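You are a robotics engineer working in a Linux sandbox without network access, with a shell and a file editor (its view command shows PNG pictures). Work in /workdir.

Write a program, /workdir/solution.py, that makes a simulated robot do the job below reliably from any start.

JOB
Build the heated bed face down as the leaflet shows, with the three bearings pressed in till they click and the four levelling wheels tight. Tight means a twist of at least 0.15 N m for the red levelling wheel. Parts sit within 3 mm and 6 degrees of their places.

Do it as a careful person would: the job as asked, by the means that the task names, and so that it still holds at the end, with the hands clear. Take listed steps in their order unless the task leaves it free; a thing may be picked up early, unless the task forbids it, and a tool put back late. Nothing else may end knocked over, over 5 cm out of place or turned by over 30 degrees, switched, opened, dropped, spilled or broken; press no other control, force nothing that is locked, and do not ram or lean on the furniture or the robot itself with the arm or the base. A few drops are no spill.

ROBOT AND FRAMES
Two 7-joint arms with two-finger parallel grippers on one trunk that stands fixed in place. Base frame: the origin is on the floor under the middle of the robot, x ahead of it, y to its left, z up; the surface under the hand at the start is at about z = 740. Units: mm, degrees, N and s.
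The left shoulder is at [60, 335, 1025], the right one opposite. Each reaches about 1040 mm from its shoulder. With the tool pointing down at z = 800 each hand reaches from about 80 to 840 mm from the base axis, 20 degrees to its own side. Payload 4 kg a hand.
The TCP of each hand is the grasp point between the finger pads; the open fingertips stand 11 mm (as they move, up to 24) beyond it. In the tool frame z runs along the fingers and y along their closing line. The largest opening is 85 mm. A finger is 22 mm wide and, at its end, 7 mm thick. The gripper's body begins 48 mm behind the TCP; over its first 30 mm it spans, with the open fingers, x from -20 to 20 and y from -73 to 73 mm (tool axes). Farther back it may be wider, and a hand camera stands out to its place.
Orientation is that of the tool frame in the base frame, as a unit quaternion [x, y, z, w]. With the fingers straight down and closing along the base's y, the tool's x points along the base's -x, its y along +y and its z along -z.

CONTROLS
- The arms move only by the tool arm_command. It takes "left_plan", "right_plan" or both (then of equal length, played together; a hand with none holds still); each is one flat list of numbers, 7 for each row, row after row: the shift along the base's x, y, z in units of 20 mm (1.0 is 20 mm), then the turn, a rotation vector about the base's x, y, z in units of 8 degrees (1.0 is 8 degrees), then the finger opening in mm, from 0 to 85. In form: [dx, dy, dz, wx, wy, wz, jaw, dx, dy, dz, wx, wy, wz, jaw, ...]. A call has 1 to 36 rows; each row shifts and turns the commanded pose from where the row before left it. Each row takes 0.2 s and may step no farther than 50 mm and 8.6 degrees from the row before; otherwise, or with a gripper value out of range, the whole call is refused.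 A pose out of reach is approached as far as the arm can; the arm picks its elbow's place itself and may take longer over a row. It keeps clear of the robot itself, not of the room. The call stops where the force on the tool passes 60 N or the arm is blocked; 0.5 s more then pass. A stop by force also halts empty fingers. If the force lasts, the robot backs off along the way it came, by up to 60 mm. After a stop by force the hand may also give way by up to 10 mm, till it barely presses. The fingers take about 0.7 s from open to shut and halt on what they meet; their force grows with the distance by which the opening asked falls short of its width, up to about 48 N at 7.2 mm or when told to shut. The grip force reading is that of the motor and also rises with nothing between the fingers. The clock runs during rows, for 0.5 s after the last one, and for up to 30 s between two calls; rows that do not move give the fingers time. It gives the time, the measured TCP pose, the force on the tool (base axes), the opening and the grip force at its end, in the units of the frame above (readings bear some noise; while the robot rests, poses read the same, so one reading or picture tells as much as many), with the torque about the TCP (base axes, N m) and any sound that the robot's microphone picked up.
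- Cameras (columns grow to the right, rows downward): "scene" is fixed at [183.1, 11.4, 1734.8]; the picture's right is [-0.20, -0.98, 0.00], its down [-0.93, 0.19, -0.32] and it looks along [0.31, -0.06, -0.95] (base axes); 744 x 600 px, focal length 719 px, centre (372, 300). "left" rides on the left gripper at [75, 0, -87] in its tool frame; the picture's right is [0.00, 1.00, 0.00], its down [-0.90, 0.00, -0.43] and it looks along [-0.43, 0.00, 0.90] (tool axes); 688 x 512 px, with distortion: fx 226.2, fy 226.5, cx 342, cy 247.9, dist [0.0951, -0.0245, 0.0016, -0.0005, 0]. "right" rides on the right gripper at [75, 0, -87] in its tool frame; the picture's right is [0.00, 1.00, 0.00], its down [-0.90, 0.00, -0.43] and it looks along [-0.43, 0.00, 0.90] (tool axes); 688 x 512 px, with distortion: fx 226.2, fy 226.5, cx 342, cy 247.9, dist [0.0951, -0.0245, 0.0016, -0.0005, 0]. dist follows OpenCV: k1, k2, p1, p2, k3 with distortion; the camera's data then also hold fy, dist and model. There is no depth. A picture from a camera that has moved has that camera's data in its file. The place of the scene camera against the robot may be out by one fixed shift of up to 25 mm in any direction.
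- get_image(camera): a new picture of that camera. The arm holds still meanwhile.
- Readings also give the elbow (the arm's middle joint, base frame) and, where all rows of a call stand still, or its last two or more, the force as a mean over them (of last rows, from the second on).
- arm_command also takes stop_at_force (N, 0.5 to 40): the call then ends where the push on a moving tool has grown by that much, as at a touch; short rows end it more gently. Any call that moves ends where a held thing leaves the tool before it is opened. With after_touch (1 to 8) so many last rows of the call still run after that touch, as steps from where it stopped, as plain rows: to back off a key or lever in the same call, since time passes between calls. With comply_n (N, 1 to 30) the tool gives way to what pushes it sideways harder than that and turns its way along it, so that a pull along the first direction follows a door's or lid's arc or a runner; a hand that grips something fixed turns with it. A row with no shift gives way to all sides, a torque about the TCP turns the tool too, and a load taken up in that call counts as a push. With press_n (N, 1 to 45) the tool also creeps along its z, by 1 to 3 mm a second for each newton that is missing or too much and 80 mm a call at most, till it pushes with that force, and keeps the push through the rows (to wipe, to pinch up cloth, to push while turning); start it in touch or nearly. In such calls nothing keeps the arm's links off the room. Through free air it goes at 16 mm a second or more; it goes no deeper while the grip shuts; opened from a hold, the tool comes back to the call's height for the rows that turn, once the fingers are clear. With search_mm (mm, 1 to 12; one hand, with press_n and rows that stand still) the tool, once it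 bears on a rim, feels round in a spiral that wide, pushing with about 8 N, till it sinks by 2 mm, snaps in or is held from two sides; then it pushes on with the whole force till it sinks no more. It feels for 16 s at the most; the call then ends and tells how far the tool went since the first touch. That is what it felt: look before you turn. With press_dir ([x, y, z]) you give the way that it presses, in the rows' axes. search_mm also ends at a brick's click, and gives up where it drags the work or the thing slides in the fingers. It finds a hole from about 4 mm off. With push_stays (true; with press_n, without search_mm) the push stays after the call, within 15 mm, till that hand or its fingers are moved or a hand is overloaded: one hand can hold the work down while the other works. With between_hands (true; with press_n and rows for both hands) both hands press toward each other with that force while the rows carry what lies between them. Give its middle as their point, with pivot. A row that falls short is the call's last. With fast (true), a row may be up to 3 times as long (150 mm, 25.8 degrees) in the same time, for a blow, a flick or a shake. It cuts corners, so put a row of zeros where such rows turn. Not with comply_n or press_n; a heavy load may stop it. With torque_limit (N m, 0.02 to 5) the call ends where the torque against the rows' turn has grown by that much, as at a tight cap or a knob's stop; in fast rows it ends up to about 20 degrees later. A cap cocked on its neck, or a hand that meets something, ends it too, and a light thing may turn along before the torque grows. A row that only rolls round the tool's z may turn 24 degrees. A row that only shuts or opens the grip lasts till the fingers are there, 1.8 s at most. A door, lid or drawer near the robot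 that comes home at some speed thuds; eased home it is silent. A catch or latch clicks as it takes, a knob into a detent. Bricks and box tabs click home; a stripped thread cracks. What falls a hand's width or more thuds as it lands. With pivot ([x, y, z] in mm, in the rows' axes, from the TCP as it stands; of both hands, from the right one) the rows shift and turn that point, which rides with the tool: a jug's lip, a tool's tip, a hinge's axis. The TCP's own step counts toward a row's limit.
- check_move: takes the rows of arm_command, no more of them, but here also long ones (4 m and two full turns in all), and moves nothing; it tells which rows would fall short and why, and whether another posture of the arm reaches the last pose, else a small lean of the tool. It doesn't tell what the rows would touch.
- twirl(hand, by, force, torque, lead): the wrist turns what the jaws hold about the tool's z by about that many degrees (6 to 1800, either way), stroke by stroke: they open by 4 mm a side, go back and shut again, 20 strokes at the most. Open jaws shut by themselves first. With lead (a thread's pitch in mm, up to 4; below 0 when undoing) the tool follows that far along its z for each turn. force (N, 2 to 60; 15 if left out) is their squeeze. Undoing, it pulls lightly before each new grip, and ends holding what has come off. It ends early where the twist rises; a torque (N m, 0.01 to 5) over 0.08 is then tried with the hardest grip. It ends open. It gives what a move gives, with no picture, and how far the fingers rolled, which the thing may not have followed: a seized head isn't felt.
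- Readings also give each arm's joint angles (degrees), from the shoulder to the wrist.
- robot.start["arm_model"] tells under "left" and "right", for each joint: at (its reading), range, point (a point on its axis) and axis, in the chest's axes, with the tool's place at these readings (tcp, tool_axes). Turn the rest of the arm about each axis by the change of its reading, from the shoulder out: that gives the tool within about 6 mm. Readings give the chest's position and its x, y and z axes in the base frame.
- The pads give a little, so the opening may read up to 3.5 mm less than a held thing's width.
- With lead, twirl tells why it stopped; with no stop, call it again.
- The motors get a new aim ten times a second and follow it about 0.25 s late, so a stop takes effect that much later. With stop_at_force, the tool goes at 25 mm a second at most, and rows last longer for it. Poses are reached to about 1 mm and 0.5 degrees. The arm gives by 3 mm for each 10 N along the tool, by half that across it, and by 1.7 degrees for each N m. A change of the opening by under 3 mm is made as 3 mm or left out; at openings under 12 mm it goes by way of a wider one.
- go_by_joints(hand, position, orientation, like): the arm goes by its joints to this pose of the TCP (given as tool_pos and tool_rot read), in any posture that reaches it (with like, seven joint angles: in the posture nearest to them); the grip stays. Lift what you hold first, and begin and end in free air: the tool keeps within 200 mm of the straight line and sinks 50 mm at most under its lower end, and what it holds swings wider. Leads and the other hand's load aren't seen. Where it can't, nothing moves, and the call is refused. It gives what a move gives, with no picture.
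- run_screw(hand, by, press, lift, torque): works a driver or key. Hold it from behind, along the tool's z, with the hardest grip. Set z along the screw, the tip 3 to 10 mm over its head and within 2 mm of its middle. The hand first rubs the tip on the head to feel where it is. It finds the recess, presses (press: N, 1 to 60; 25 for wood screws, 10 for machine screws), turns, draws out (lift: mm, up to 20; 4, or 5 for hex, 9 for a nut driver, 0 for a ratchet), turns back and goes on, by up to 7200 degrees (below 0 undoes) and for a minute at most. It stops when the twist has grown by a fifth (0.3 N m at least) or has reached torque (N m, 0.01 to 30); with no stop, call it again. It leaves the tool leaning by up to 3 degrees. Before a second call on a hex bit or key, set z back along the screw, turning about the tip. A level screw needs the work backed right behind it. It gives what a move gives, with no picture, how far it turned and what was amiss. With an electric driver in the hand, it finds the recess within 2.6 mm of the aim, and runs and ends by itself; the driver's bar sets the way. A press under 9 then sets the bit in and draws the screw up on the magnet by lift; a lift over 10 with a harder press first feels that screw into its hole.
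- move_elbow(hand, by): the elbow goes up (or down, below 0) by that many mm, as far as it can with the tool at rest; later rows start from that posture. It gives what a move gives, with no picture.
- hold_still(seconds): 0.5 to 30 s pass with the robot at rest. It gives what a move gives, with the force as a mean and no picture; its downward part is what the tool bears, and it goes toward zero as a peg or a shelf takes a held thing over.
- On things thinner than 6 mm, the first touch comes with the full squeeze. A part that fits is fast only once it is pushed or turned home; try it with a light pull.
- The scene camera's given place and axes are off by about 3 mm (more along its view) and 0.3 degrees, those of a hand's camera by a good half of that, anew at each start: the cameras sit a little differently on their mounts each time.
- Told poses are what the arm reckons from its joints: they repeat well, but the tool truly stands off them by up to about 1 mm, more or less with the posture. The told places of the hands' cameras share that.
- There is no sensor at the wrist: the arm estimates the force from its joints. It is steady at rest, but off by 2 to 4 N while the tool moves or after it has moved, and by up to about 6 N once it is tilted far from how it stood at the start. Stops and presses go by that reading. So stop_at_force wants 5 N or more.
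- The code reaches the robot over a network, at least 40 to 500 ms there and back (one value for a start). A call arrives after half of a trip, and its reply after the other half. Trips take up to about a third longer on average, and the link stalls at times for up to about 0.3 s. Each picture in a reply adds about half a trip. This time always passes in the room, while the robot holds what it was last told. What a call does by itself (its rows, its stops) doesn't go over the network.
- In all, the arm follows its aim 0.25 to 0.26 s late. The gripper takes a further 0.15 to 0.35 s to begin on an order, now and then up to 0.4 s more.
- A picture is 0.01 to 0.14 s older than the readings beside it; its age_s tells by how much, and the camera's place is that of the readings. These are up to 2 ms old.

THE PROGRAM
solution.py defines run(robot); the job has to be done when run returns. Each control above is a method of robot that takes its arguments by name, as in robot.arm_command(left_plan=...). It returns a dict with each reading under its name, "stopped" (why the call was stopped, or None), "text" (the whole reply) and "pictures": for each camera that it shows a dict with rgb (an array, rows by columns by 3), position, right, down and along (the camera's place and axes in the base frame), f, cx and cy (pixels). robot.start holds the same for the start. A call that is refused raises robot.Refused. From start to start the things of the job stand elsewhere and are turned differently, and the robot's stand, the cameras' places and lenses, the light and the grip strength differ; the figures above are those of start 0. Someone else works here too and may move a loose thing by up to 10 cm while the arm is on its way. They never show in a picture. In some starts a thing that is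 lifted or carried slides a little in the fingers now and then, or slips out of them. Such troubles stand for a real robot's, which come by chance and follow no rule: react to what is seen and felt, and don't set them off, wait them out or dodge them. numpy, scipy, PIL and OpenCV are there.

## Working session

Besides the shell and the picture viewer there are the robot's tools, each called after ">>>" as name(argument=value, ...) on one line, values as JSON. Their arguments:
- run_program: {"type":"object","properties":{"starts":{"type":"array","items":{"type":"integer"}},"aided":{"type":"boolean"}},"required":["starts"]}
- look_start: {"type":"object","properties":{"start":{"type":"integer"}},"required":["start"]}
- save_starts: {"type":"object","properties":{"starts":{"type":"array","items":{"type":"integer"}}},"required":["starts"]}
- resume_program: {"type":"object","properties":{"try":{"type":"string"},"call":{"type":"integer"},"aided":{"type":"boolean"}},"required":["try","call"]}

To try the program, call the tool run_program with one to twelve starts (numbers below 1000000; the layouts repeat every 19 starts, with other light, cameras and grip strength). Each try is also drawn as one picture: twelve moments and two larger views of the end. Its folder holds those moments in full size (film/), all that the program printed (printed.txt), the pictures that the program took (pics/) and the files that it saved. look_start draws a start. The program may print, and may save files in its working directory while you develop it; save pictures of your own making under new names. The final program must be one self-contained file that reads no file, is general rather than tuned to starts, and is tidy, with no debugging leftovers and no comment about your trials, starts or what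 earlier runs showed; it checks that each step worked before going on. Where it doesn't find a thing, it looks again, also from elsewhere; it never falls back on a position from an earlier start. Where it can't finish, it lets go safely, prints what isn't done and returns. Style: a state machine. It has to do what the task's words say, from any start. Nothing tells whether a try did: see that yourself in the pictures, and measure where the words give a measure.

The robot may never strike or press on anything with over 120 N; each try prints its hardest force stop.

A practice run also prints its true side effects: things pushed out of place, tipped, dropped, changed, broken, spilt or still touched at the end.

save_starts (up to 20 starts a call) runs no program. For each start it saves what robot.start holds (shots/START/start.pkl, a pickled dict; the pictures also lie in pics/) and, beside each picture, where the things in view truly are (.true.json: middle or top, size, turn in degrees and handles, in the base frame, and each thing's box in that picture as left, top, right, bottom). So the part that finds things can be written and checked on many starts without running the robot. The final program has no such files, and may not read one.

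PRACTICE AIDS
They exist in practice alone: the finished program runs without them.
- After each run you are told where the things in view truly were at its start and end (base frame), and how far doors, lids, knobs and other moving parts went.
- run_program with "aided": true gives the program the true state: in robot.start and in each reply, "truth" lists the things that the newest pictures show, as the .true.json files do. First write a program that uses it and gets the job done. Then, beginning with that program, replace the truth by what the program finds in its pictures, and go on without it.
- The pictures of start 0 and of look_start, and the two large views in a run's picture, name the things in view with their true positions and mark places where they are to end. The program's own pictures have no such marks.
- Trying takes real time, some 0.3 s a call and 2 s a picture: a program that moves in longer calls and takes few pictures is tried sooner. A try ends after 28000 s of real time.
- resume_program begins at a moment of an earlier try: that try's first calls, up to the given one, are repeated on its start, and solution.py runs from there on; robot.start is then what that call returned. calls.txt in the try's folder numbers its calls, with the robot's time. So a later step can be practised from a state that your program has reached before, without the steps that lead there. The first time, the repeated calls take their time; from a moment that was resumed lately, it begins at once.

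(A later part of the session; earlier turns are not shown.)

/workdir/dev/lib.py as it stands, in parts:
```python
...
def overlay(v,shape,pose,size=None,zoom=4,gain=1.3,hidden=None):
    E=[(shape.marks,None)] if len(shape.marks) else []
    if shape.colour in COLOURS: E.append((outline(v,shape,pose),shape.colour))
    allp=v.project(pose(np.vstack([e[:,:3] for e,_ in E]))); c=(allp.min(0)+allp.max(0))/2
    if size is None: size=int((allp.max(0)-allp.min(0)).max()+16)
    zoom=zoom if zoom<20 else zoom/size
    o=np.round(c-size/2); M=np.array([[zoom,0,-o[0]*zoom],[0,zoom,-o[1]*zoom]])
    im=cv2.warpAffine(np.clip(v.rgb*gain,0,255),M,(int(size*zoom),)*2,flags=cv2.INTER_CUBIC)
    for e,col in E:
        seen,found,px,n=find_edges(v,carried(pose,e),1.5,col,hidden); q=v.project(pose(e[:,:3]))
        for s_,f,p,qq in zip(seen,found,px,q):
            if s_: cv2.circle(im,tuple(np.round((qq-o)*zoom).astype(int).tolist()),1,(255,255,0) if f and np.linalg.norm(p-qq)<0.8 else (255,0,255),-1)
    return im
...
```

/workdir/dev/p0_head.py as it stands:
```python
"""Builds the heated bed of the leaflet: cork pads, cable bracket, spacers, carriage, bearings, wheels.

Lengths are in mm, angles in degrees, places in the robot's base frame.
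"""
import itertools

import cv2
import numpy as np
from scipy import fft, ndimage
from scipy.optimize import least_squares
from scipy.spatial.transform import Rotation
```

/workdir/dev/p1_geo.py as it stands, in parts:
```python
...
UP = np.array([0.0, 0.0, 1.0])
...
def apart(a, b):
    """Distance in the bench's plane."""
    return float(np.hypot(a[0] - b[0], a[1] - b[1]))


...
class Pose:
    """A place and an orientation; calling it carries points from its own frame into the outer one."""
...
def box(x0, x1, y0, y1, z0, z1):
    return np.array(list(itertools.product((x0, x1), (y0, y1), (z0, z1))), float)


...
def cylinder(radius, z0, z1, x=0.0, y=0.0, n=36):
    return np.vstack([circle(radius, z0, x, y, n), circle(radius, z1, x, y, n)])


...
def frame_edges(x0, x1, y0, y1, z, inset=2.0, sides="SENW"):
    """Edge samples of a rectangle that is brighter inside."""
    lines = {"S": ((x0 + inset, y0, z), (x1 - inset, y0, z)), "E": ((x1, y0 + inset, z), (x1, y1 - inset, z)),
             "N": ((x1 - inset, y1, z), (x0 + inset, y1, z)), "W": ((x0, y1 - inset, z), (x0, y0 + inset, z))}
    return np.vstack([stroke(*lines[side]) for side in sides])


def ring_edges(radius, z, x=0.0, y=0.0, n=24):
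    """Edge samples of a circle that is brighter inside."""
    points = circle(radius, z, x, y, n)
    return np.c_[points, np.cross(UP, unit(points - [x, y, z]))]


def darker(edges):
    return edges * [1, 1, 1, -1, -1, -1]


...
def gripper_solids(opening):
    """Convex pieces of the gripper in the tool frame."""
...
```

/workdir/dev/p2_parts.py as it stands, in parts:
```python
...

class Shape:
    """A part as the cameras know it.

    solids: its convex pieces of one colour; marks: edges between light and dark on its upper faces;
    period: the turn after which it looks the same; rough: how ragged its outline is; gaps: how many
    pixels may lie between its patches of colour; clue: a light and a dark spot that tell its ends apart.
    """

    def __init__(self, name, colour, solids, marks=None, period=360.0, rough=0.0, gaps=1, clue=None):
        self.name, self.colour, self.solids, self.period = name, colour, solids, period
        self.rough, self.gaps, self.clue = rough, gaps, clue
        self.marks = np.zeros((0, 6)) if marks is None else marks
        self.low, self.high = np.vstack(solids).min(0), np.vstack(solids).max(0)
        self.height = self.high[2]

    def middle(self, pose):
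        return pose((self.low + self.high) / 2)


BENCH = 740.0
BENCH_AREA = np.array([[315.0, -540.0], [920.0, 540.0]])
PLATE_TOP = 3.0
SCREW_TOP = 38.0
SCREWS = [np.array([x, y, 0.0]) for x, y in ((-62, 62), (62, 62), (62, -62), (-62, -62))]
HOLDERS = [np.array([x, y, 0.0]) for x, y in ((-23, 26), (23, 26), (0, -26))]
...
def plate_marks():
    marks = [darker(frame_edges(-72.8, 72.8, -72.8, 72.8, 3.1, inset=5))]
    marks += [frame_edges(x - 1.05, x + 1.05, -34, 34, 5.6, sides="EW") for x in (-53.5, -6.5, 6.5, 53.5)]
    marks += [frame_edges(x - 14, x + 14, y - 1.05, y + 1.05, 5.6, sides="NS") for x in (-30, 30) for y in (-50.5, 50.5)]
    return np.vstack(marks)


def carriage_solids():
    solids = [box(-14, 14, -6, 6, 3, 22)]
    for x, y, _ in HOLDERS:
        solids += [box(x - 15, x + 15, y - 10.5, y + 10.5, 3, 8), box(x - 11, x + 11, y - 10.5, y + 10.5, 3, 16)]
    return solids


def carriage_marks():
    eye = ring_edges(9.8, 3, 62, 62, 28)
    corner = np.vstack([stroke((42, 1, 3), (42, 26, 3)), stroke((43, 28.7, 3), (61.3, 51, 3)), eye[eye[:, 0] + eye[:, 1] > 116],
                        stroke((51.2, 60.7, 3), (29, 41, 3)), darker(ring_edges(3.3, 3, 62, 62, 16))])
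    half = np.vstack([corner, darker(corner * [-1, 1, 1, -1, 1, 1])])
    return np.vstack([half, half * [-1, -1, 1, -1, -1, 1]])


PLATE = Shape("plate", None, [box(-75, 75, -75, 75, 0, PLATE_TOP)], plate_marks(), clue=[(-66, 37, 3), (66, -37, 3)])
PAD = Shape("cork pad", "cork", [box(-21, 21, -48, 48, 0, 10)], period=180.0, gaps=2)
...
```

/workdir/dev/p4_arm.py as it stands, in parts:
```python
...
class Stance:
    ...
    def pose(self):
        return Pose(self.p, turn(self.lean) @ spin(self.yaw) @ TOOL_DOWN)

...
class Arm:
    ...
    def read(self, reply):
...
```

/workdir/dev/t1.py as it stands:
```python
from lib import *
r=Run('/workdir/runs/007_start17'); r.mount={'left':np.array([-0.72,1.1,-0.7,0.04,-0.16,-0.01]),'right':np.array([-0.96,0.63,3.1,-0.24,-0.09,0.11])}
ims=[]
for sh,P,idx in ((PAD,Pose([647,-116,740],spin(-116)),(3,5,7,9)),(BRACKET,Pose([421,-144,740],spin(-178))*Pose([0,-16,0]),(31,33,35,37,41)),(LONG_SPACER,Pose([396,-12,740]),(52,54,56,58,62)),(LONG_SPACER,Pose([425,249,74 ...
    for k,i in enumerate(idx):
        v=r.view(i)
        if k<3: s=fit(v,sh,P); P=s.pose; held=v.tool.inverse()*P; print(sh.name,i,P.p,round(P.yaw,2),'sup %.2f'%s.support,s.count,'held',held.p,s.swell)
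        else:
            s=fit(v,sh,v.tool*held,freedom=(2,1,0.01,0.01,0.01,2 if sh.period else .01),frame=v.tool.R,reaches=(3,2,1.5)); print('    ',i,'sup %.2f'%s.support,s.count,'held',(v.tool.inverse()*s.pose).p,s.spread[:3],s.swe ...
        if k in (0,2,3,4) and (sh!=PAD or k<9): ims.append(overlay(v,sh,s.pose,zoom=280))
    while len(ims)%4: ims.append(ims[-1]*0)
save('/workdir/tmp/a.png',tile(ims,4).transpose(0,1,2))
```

View /workdir/tmp/a.png

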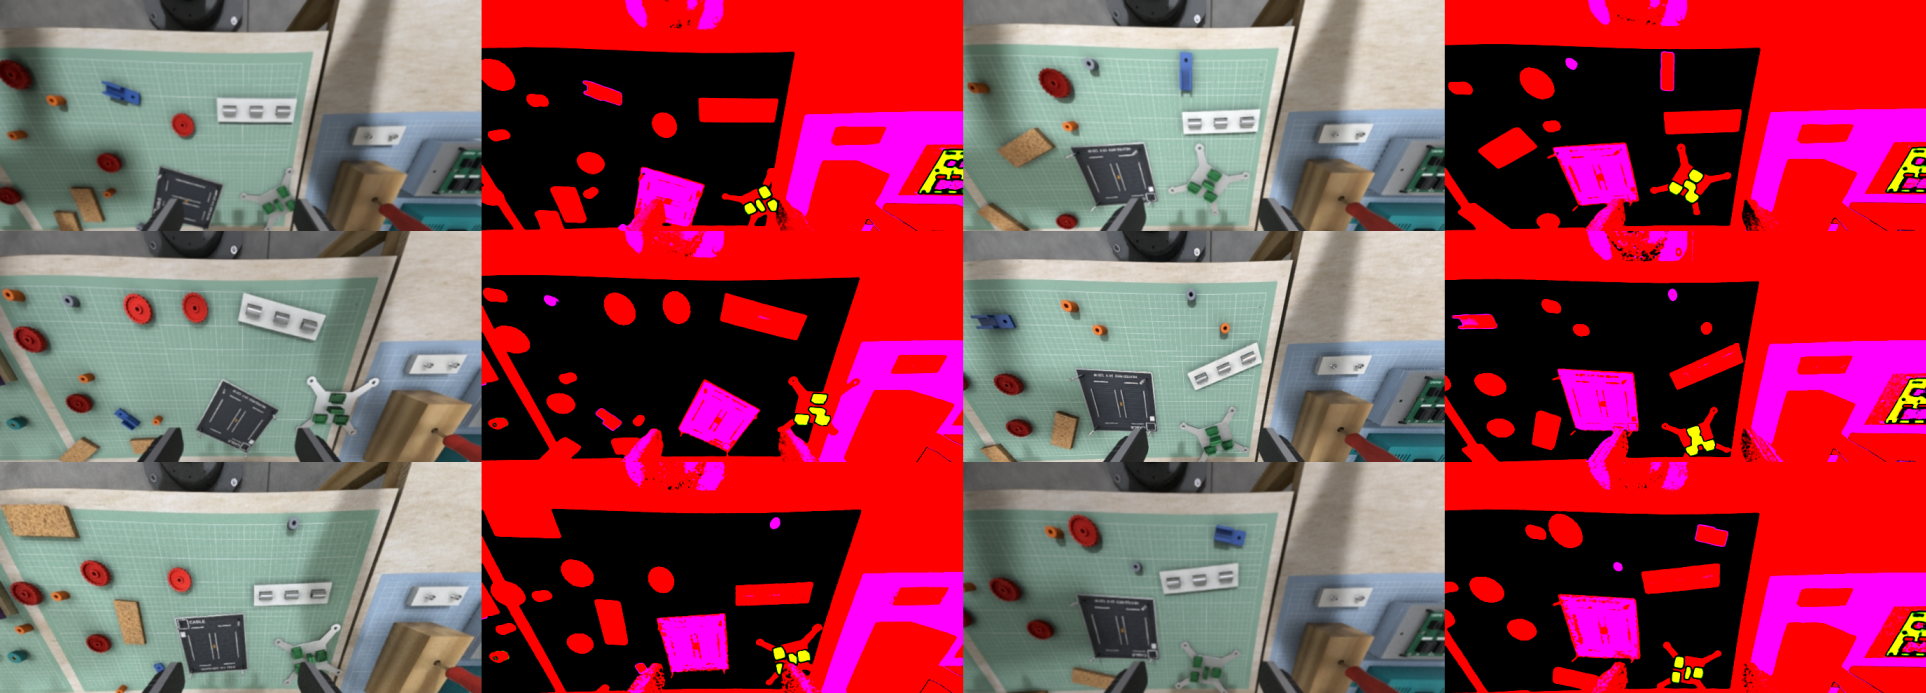

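```bash
cd /workdir/dev; sed -i 's/if shape.colour in COLOURS: E.append/if shape.colour: E.append/' lib.py
mkdir -p old; mv e[1-7].py x_exp.py ba_*.py geo.py mini.py col.py t1.py old/
python3 - <<'E'
s=open('p0_head.py').read()
s=s.replace('import itertools\n','import functools\nimport itertools\n')
open('p0_head.py','w').write(s)

s=open('p1_geo.py').read()
s+='''

@functools.lru_cache(maxsize=None)
def gripper_points(opening):
    """Points all over the gripper and its camera, in the tool frame."""
    solids = gripper_solids(opening) + [box(20, 100, -25, 25, -125, -68)]
    return np.vstack([a + np.outer([0, 0.25, 0.5, 0.75, 1], b - a) for solid in solids for a, b in itertools.combinations(solid, 2)])
'''
open('p1_geo.py','w').write(s)

s=open('p2_parts.py').read()
a=s.index('class Shape:'); b=s.index('BENCH = 740.0')
s=s[:a]+'''class Grip:
    """Where a part is taken: its width there, the fingertips' place, and the tool's yaws in the part's frame."""

    def __init__(self, width, tip, turns=(90, -90), spare=14.0):
        self.width, self.tip, self.turns, self.opening = width, np.array(tip, float), turns, width + spare


class Shape:
    """A kind of part, in its own frame, with the origin at its underside.

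    solids: its convex pieces of one colour; others: the rest of it; marks: edges between light and dark on
    its upper faces; period: the turn after which it looks the same; rough: how ragged its outline is; gaps:
    how many pixels may lie between its patches of colour; clue: a light and a dark spot that tell its ends apart.
    """

    def __init__(self, name, count, colour, solids, grip=None, marks=None, others=(), period=360.0, rough=0.0, gaps=1,
                 clue=None):
        self.name, self.count, self.colour, self.solids, self.grip = name, count, colour, solids, grip
        self.marks = np.zeros((0, 6)) if marks is None else marks
        self.bodies = solids + list(others)
        self.period, self.rough, self.gaps, self.clue = period, rough, gaps, clue
        self.low, self.high = np.vstack(solids).min(0), np.vstack(solids).max(0)
        self.height = self.high[2]
        self.radius = float(np.linalg.norm(np.vstack(self.bodies)[:, :2], axis=1).max())

    def middle(self, pose):
        return pose((self.low + self.high) / 2)

    def turns(self):
        """The turns about its upright axis that leave it as it was."""
        return np.arange(0, 360, self.period or 15.0)


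'''+s[b:]
a=s.index('PLATE = Shape')
s=s[:a]+'''def carriage_frame():
    arms = [np.vstack([cylinder(9.8, 0, 3, x, y, 12), cylinder(9.5, 0, 3, x * 0.55, y * 0.52, 12)]) for x, y, _ in SCREWS]
    return [box(-42, 42, -41, 41, 0, 3)] + arms


ALL_ROUND = tuple(range(0, 360, 15))
PLATE = Shape("plate", 1, None, [box(-75, 75, -75, 75, 0, PLATE_TOP)], marks=plate_marks(),
              others=[cylinder(2.5, 0, SCREW_TOP, x, y, 8) for x, y, _ in SCREWS], clue=[(-66, 37, 3), (66, -37, 3)])
PAD = Shape("cork pad", 2, "cork", [box(-21, 21, -48, 48, 0, 10)], Grip(42, (0, 0, 3.5)), period=180.0, gaps=2)
BRACKET = Shape("cable bracket", 1, "blue",
                [box(-10, 10, -10, 14, 3, 7), box(-10, 10, 14, 42, 0, 7), box(-10, -6, 14, 42, 0, 17), box(6, 10, 14, 42, 0, 17)],
                Grip(20, (0, 26, 5)), darker(ring_edges(2.9, 7, n=16)), clue=[(0, 8, 7), (0, 0, 7)])
LONG_SPACER = Shape("long spacer", 3, "orange", [cylinder(7.9, 0, 18)], Grip(16, (0, 0, 6), ALL_ROUND),
                    darker(ring_edges(3.1, 18)), period=0.0)
SHORT_SPACER = Shape("short spacer", 1, "grey", [cylinder(7.9, 0, 14)], Grip(16, (0, 0, 4), ALL_ROUND),
                     darker(ring_edges(3.1, 14)), period=0.0)
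CARRIAGE = Shape("carriage", 1, "green", carriage_solids(), Grip(28, (0, 0, 6)), carriage_marks(), carriage_frame(), gaps=12)
WHEEL = Shape("levelling wheel", 4, "red", [cylinder(20.5, 3, 15, n=60), cylinder(7, 0, 15)], Grip(42, (0, 0, 4), ALL_ROUND),
              darker(ring_edges(2.9, 15, n=16)), period=0.0, rough=0.7)
BEARING = Shape("bearing", 3, "pale", [cylinder(7.5, -12, 12, n=24)[:, [2, 0, 1]] + 7.5 * UP], Grip(24, (0, 0, 5.7), spare=10),
                period=180.0)
TRAY = Shape("bearing tray", 1, "pale", [box(-73, 73, -20, 20, 0, 9)], marks=frame_edges(-73, 73, -20, 20, 9), period=180.0)

LOOSE_SHAPES = (TRAY, CARRIAGE, PAD, BRACKET, LONG_SPACER, SHORT_SPACER, WHEEL)
TRAY_POCKETS = [Pose([x, 0, 4.5]) for x in (-50, 0, 50)]
WHEEL_SEATED = 24.0


class Seat:
    """Where a part belongs on the plate, and how far above that it first meets what it goes on or into."""

    def __init__(self, shape, place, rise):
        self.shape, self.place, self.rise = shape, Pose(place), rise


def on_screw(shape, screw, z, underside=0.0):
    return Seat(shape, screw + z * UP, SCREW_TOP - z - underside)


PAD_SEATS = [Seat(PAD, (x, 0, PLATE_TOP), 2.6) for x in (-30, 30)]
BRACKET_SEAT = on_screw(BRACKET, SCREWS[0], 0.0, underside=3.0)
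SPACER_SEATS = [on_screw(LONG_SPACER, screw, PLATE_TOP) for screw in SCREWS[1:]] + [on_screw(SHORT_SPACER, SCREWS[0], 7.0)]
CARRIAGE_SEAT = Seat(CARRIAGE, (0, 0, 21.0), SCREW_TOP - 21.0)
BEARING_SEATS = [Seat(BEARING, holder + 27.0 * UP, 7.0) for holder in HOLDERS]
WHEEL_SEATS = [on_screw(WHEEL, screw, WHEEL_SEATED + 3.0) for screw in SCREWS]
SEATS = PAD_SEATS + [BRACKET_SEAT] + SPACER_SEATS + [CARRIAGE_SEAT] + BEARING_SEATS + WHEEL_SEATS
'''
open('p2_parts.py','w').write(s)
E
grep -n "touch\|press\|truth bearing" ../runs/009_start17/dbg.txt | cut -c1-260 | head -30; sed -n 1,30p ../runs/008_start17/dbg.txt | cut -c1-200
```

```text
4:touch [ 0.33 -0.53  0.42] [-1.6 -0.1  6.2]
5:   truth bearing [([605.0, 47.0, 774.0], -92.0, 12, [-23.1, 27.3, 34.0]), ([498.0, 252.0, 752.0], -67.0, 11, [-223.9, -87.2, 12.0]), ([518.0, 206.0, 752.0], -67.0, 11, [-178.7, -65.5, 12.0])]
30:   truth bearing [([607.0, 46.0, 774.0], -92.0, 11, [-22.1, 29.4, 34.0]), ([498.0, 252.0, 752.0], -67.0, 11, [-223.9, -87.2, 12.0]), ([518.0, 206.0, 752.0], -67.0, 11, [-178.7, -65.5, 12.0])]
31:   truth bearing [([606.0, 46.0, 775.0], -92.0, 11, [-22.1, 28.4, 35.0]), ([498.0, 252.0, 752.0], -67.0, 11, [-223.9, -87.2, 12.0]), ([518.0, 206.0, 752.0], -67.0, 11, [-178.7, -65.5, 12.0])]
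36:touch [0.06 0.38 0.38] [-2.9 -0.6  4.2]
37:   truth bearing [([608.0, 46.0, 775.0], -92.0, 11, [-22.2, 30.4, 35.0]), ([606.0, 1.0, 774.0], -93.0, 12, [22.9, 30.1, 34.0]), ([518.0, 206.0, 753.0], -67.0, 11, [-178.7, -65.5, 13.0])]
38:  #41 t=248.6 arm_command {'press_n': 45} l [606.5, -0.1, 793.8] F [-15.6, 8.2, 45.1] T [0.28, 0.03, 0.02] w 23.9 | heard: snap
39:press [ 0.85  0.08 -1.62] [-15.6   8.2  45.1]
40:   truth bearing [([608.0, 46.0, 775.0], -92.0, 11, [-22.2, 30.4, 35.0]), ([607.0, 0.0, 774.0], -93.0, 12, [23.8, 31.1, 34.0]), ([518.0, 206.0, 753.0], -67.0, 11, [-178.7, -65.5, 13.0])]
41:   truth bearing [([609.0, 46.0, 775.0], -92.0, 11, [-22.2, 31.4, 35.0]), ([607.0, 0.0, 775.0], -93.0, 11, [23.8, 31.1, 35.0]), ([518.0, 206.0, 753.0], -67.0, 11, [-178.7, -65.5, 13.0])]
46:touch [-0.27 -0.27  0.07] [-2.2 -0.4  2.4]
47:   truth bearing [([609.0, 46.0, 775.0], -92.0, 11, [-22.2, 31.4, 35.0]), ([607.0, 0.0, 775.0], -93.0, 11, [23.8, 31.1, 35.0]), ([557.0, 26.0, 774.0], -92.0, 11, [-0.3, -19.8, 34.0])]
48:   truth bearing [([609.0, 46.0, 775.0], -92.0, 11, [-22.2, 31.4, 35.0]), ([607.0, 0.0, 775.0], -93.0, 11, [23.8, 31.1, 35.0]), ([557.0, 26.0, 774.0], -92.0, 11, [-0.3, -19.8, 34.0])]
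50:touch [0.18 0.44 0.5 ] [-0.7 -2.4  2.8]
51:  #64 t=279.6 arm_command {'press_n': 45} l [557.0, 24.9, 804.8] F [-13.4, 7.5, 45.1] T [0.68, 0.3, -0.02] w 0.0 | heard: snap
52:press [ 0.78 -0.36  0.1 ] [-13.4   7.5  45.1]
53:   truth bearing [([610.0, 46.0, 775.0], -92.0, 11, [-22.3, 32.4, 35.0]), ([608.0, 0.0, 775.0], -93.0, 11, [23.8, 32.1, 35.0]), ([557.0, 25.0, 774.0], -92.0, 12, [0.7, -19.8, 34.0])]
54:   truth bearing [([610.0, 45.0, 775.0], -92.0, 11, [-21.3, 32.4, 35.0]), ([608.0, -1.0, 775.0], -93.0, 11, [24.8, 32.1, 35.0]), ([557.0, 25.0, 775.0], -92.0, 12, [0.7, -19.8, 35.0])]
62:touch [ 0.46  0.48 13.71] [-1.7  0.9  0.9] 78
see #3 cork pad [ 646.76 -116.2   740.  ] -116.43485586978942 0.95
pick #6 w 42.0 39.5 F [-0.6  0.2  0.6] held [ 0.29  0.01 25.61] [-0.05 -0.21 25.61] 0.96
  held [-0.    0.07  0.  ] [-0.    0.    0.04] sup 0.88
  plate #9 [ 0.55 -0.45  0.4 ] dyaw -0.09 sup 0.98 229 [0.05 0.07 0.1  0.05]
  #14 t=18.3 arm_command {'stop_at_force': 6} r [578.7, 53.4, 769.4] F [-0.5, 0.6, 0.2] T [-0.15, 0.11, 0.45] w 42.0 | 
  try 0 err [0.45 0.06 6.45] [ 0.05 -1.04  0.45] ok True call 14
  #15 t=19.1 arm_command {'stop_at_force': 8} r [578.6, 54.6, 768.6] F [-0.4, 1.2, 0.4] T [-0.22, 0.07, 0.42] w 42.0 | 
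  down True [-0.05  0.16 -0.35] [-0.4  1.2  0.4]
   truth pad [([579.0, 55.0, 748.0], -92.0, 0, [-31.0, -0.5, 8.0]), ([733.0, -287.0, 745.0], -78.0, 0, [303.4, 169.4, 5.0])]
see #20 cork pad [ 733.25 -287.46  740.  ] -78.50406187871644 0.90625
pick #23 w 42.0 38.8 F [-0.3  1.9  1.6] held [ 0.2   0.93 25.79] [ 0.4  -0.33 25.79] 0.8951612903225806
  held [-0.07  0.07 -0.  ] [ 0.   -0.   -0.02] sup 0.77
  plate #26 [0.56 0.74 0.31] dyaw -0.10 sup 0.97 159 [0.06 0.08 0.16 0.06]
  #31 t=40.7 arm_command {'stop_at_force': 6} r [575.6, -5.3, 769.3] F [-0.1, 0.3, 0.8] T [-0.06, 0.1, 0.31] w 42.0 | 
  try 0 err [-0.27 -0.84  6.49] [-0.17  0.26  0.39] ok True call 31
  #32 t=41.5 arm_command {'stop_at_force': 8} r [575.5, -5.2, 768.6] F [-0.5, 0.1, 0.9] T [-0.03, 0.02, 0.31] w 42.0 | 
  down True [-0.27  0.36 -0.31] [-0.5  0.1  0.9]
   truth pad [([579.0, 55.0, 748.0], -92.0, 0, [-30.2, -1.1, 8.0]), ([577.0, -5.0, 748.0], -93.0, 0, [29.8, -0.2, 8.0])]
see #37 cable bracket [ 420.24 -129.29  740.  ] -178.2440803843542 0.9516129032258065
pick #40 w 19.9 39.8 F [-0.7  0.2  0.6] held [26.34  0.7  28.7 ] [26.46 -0.16 28.7 ] 0.8571428571428571
  #42 t=56.9 arm_command {} r [661.3, 75.3, 840.1] F [-0.2, 1.3, 0.3] T [-0.27, -0.09, 0.09] w 19.9 | right hand out of reach, approached as far as the arm can: row 12 (row 12: joint 4 at its end (1 i
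  held [ 0.    0.04 -0.  ] [-0.   -0.    0.68] sup 0.78
  plate #43 [-0.65  0.01  0.71] dyaw 0.10 sup 0.99 191 [0.1  0.06 0.17 0.07]
  #44 t=58.7 arm_command {} r [664.7, 79.3, 817.8] F [0.0, 0.9, -0.8] T [-0.37, 0.12, 0.13] w 19.9 | right hand out of reach, approached as far as the arm can: row 1 (row 1: joint 4 at its end (1 is a
  #46 t=63.9 arm_command {} r [665.5, 81.0, 815.9] F [-0.1, 0.0, -0.6] T [-0.2, 0.15, 0.19] w 19.9 | right hand out of reach, approached as far as the arm can: row 1 (row 1: joint 4 at its end (1 is a
  #48 t=66.9 arm_command {'stop_at_force': 6} r [667.3, 83.5, 810.3] F [-1.1, 1.0, 0.1] T [-0.32, -0.17, 0.26] w 19.9 | 
  try 0 err [-2.7  -1.76 46.64] [-0.9   0.74 41.04] ok True call 48
  #49 t=70.4 arm_command {'stop_at_force': 8} r [668.2, 83.7, 769.7] F [-2.0, 0.8, 0.7] T [-0.16, -0.22, 0.29] w 19.9 | 
  down True [-0.    0.94  0.44] [-2.   0.8  0.7]
   truth bracket [([658.0, 85.0, 749.0], -93.0, 0, [-63.9, 77.1, 9.0])]
```

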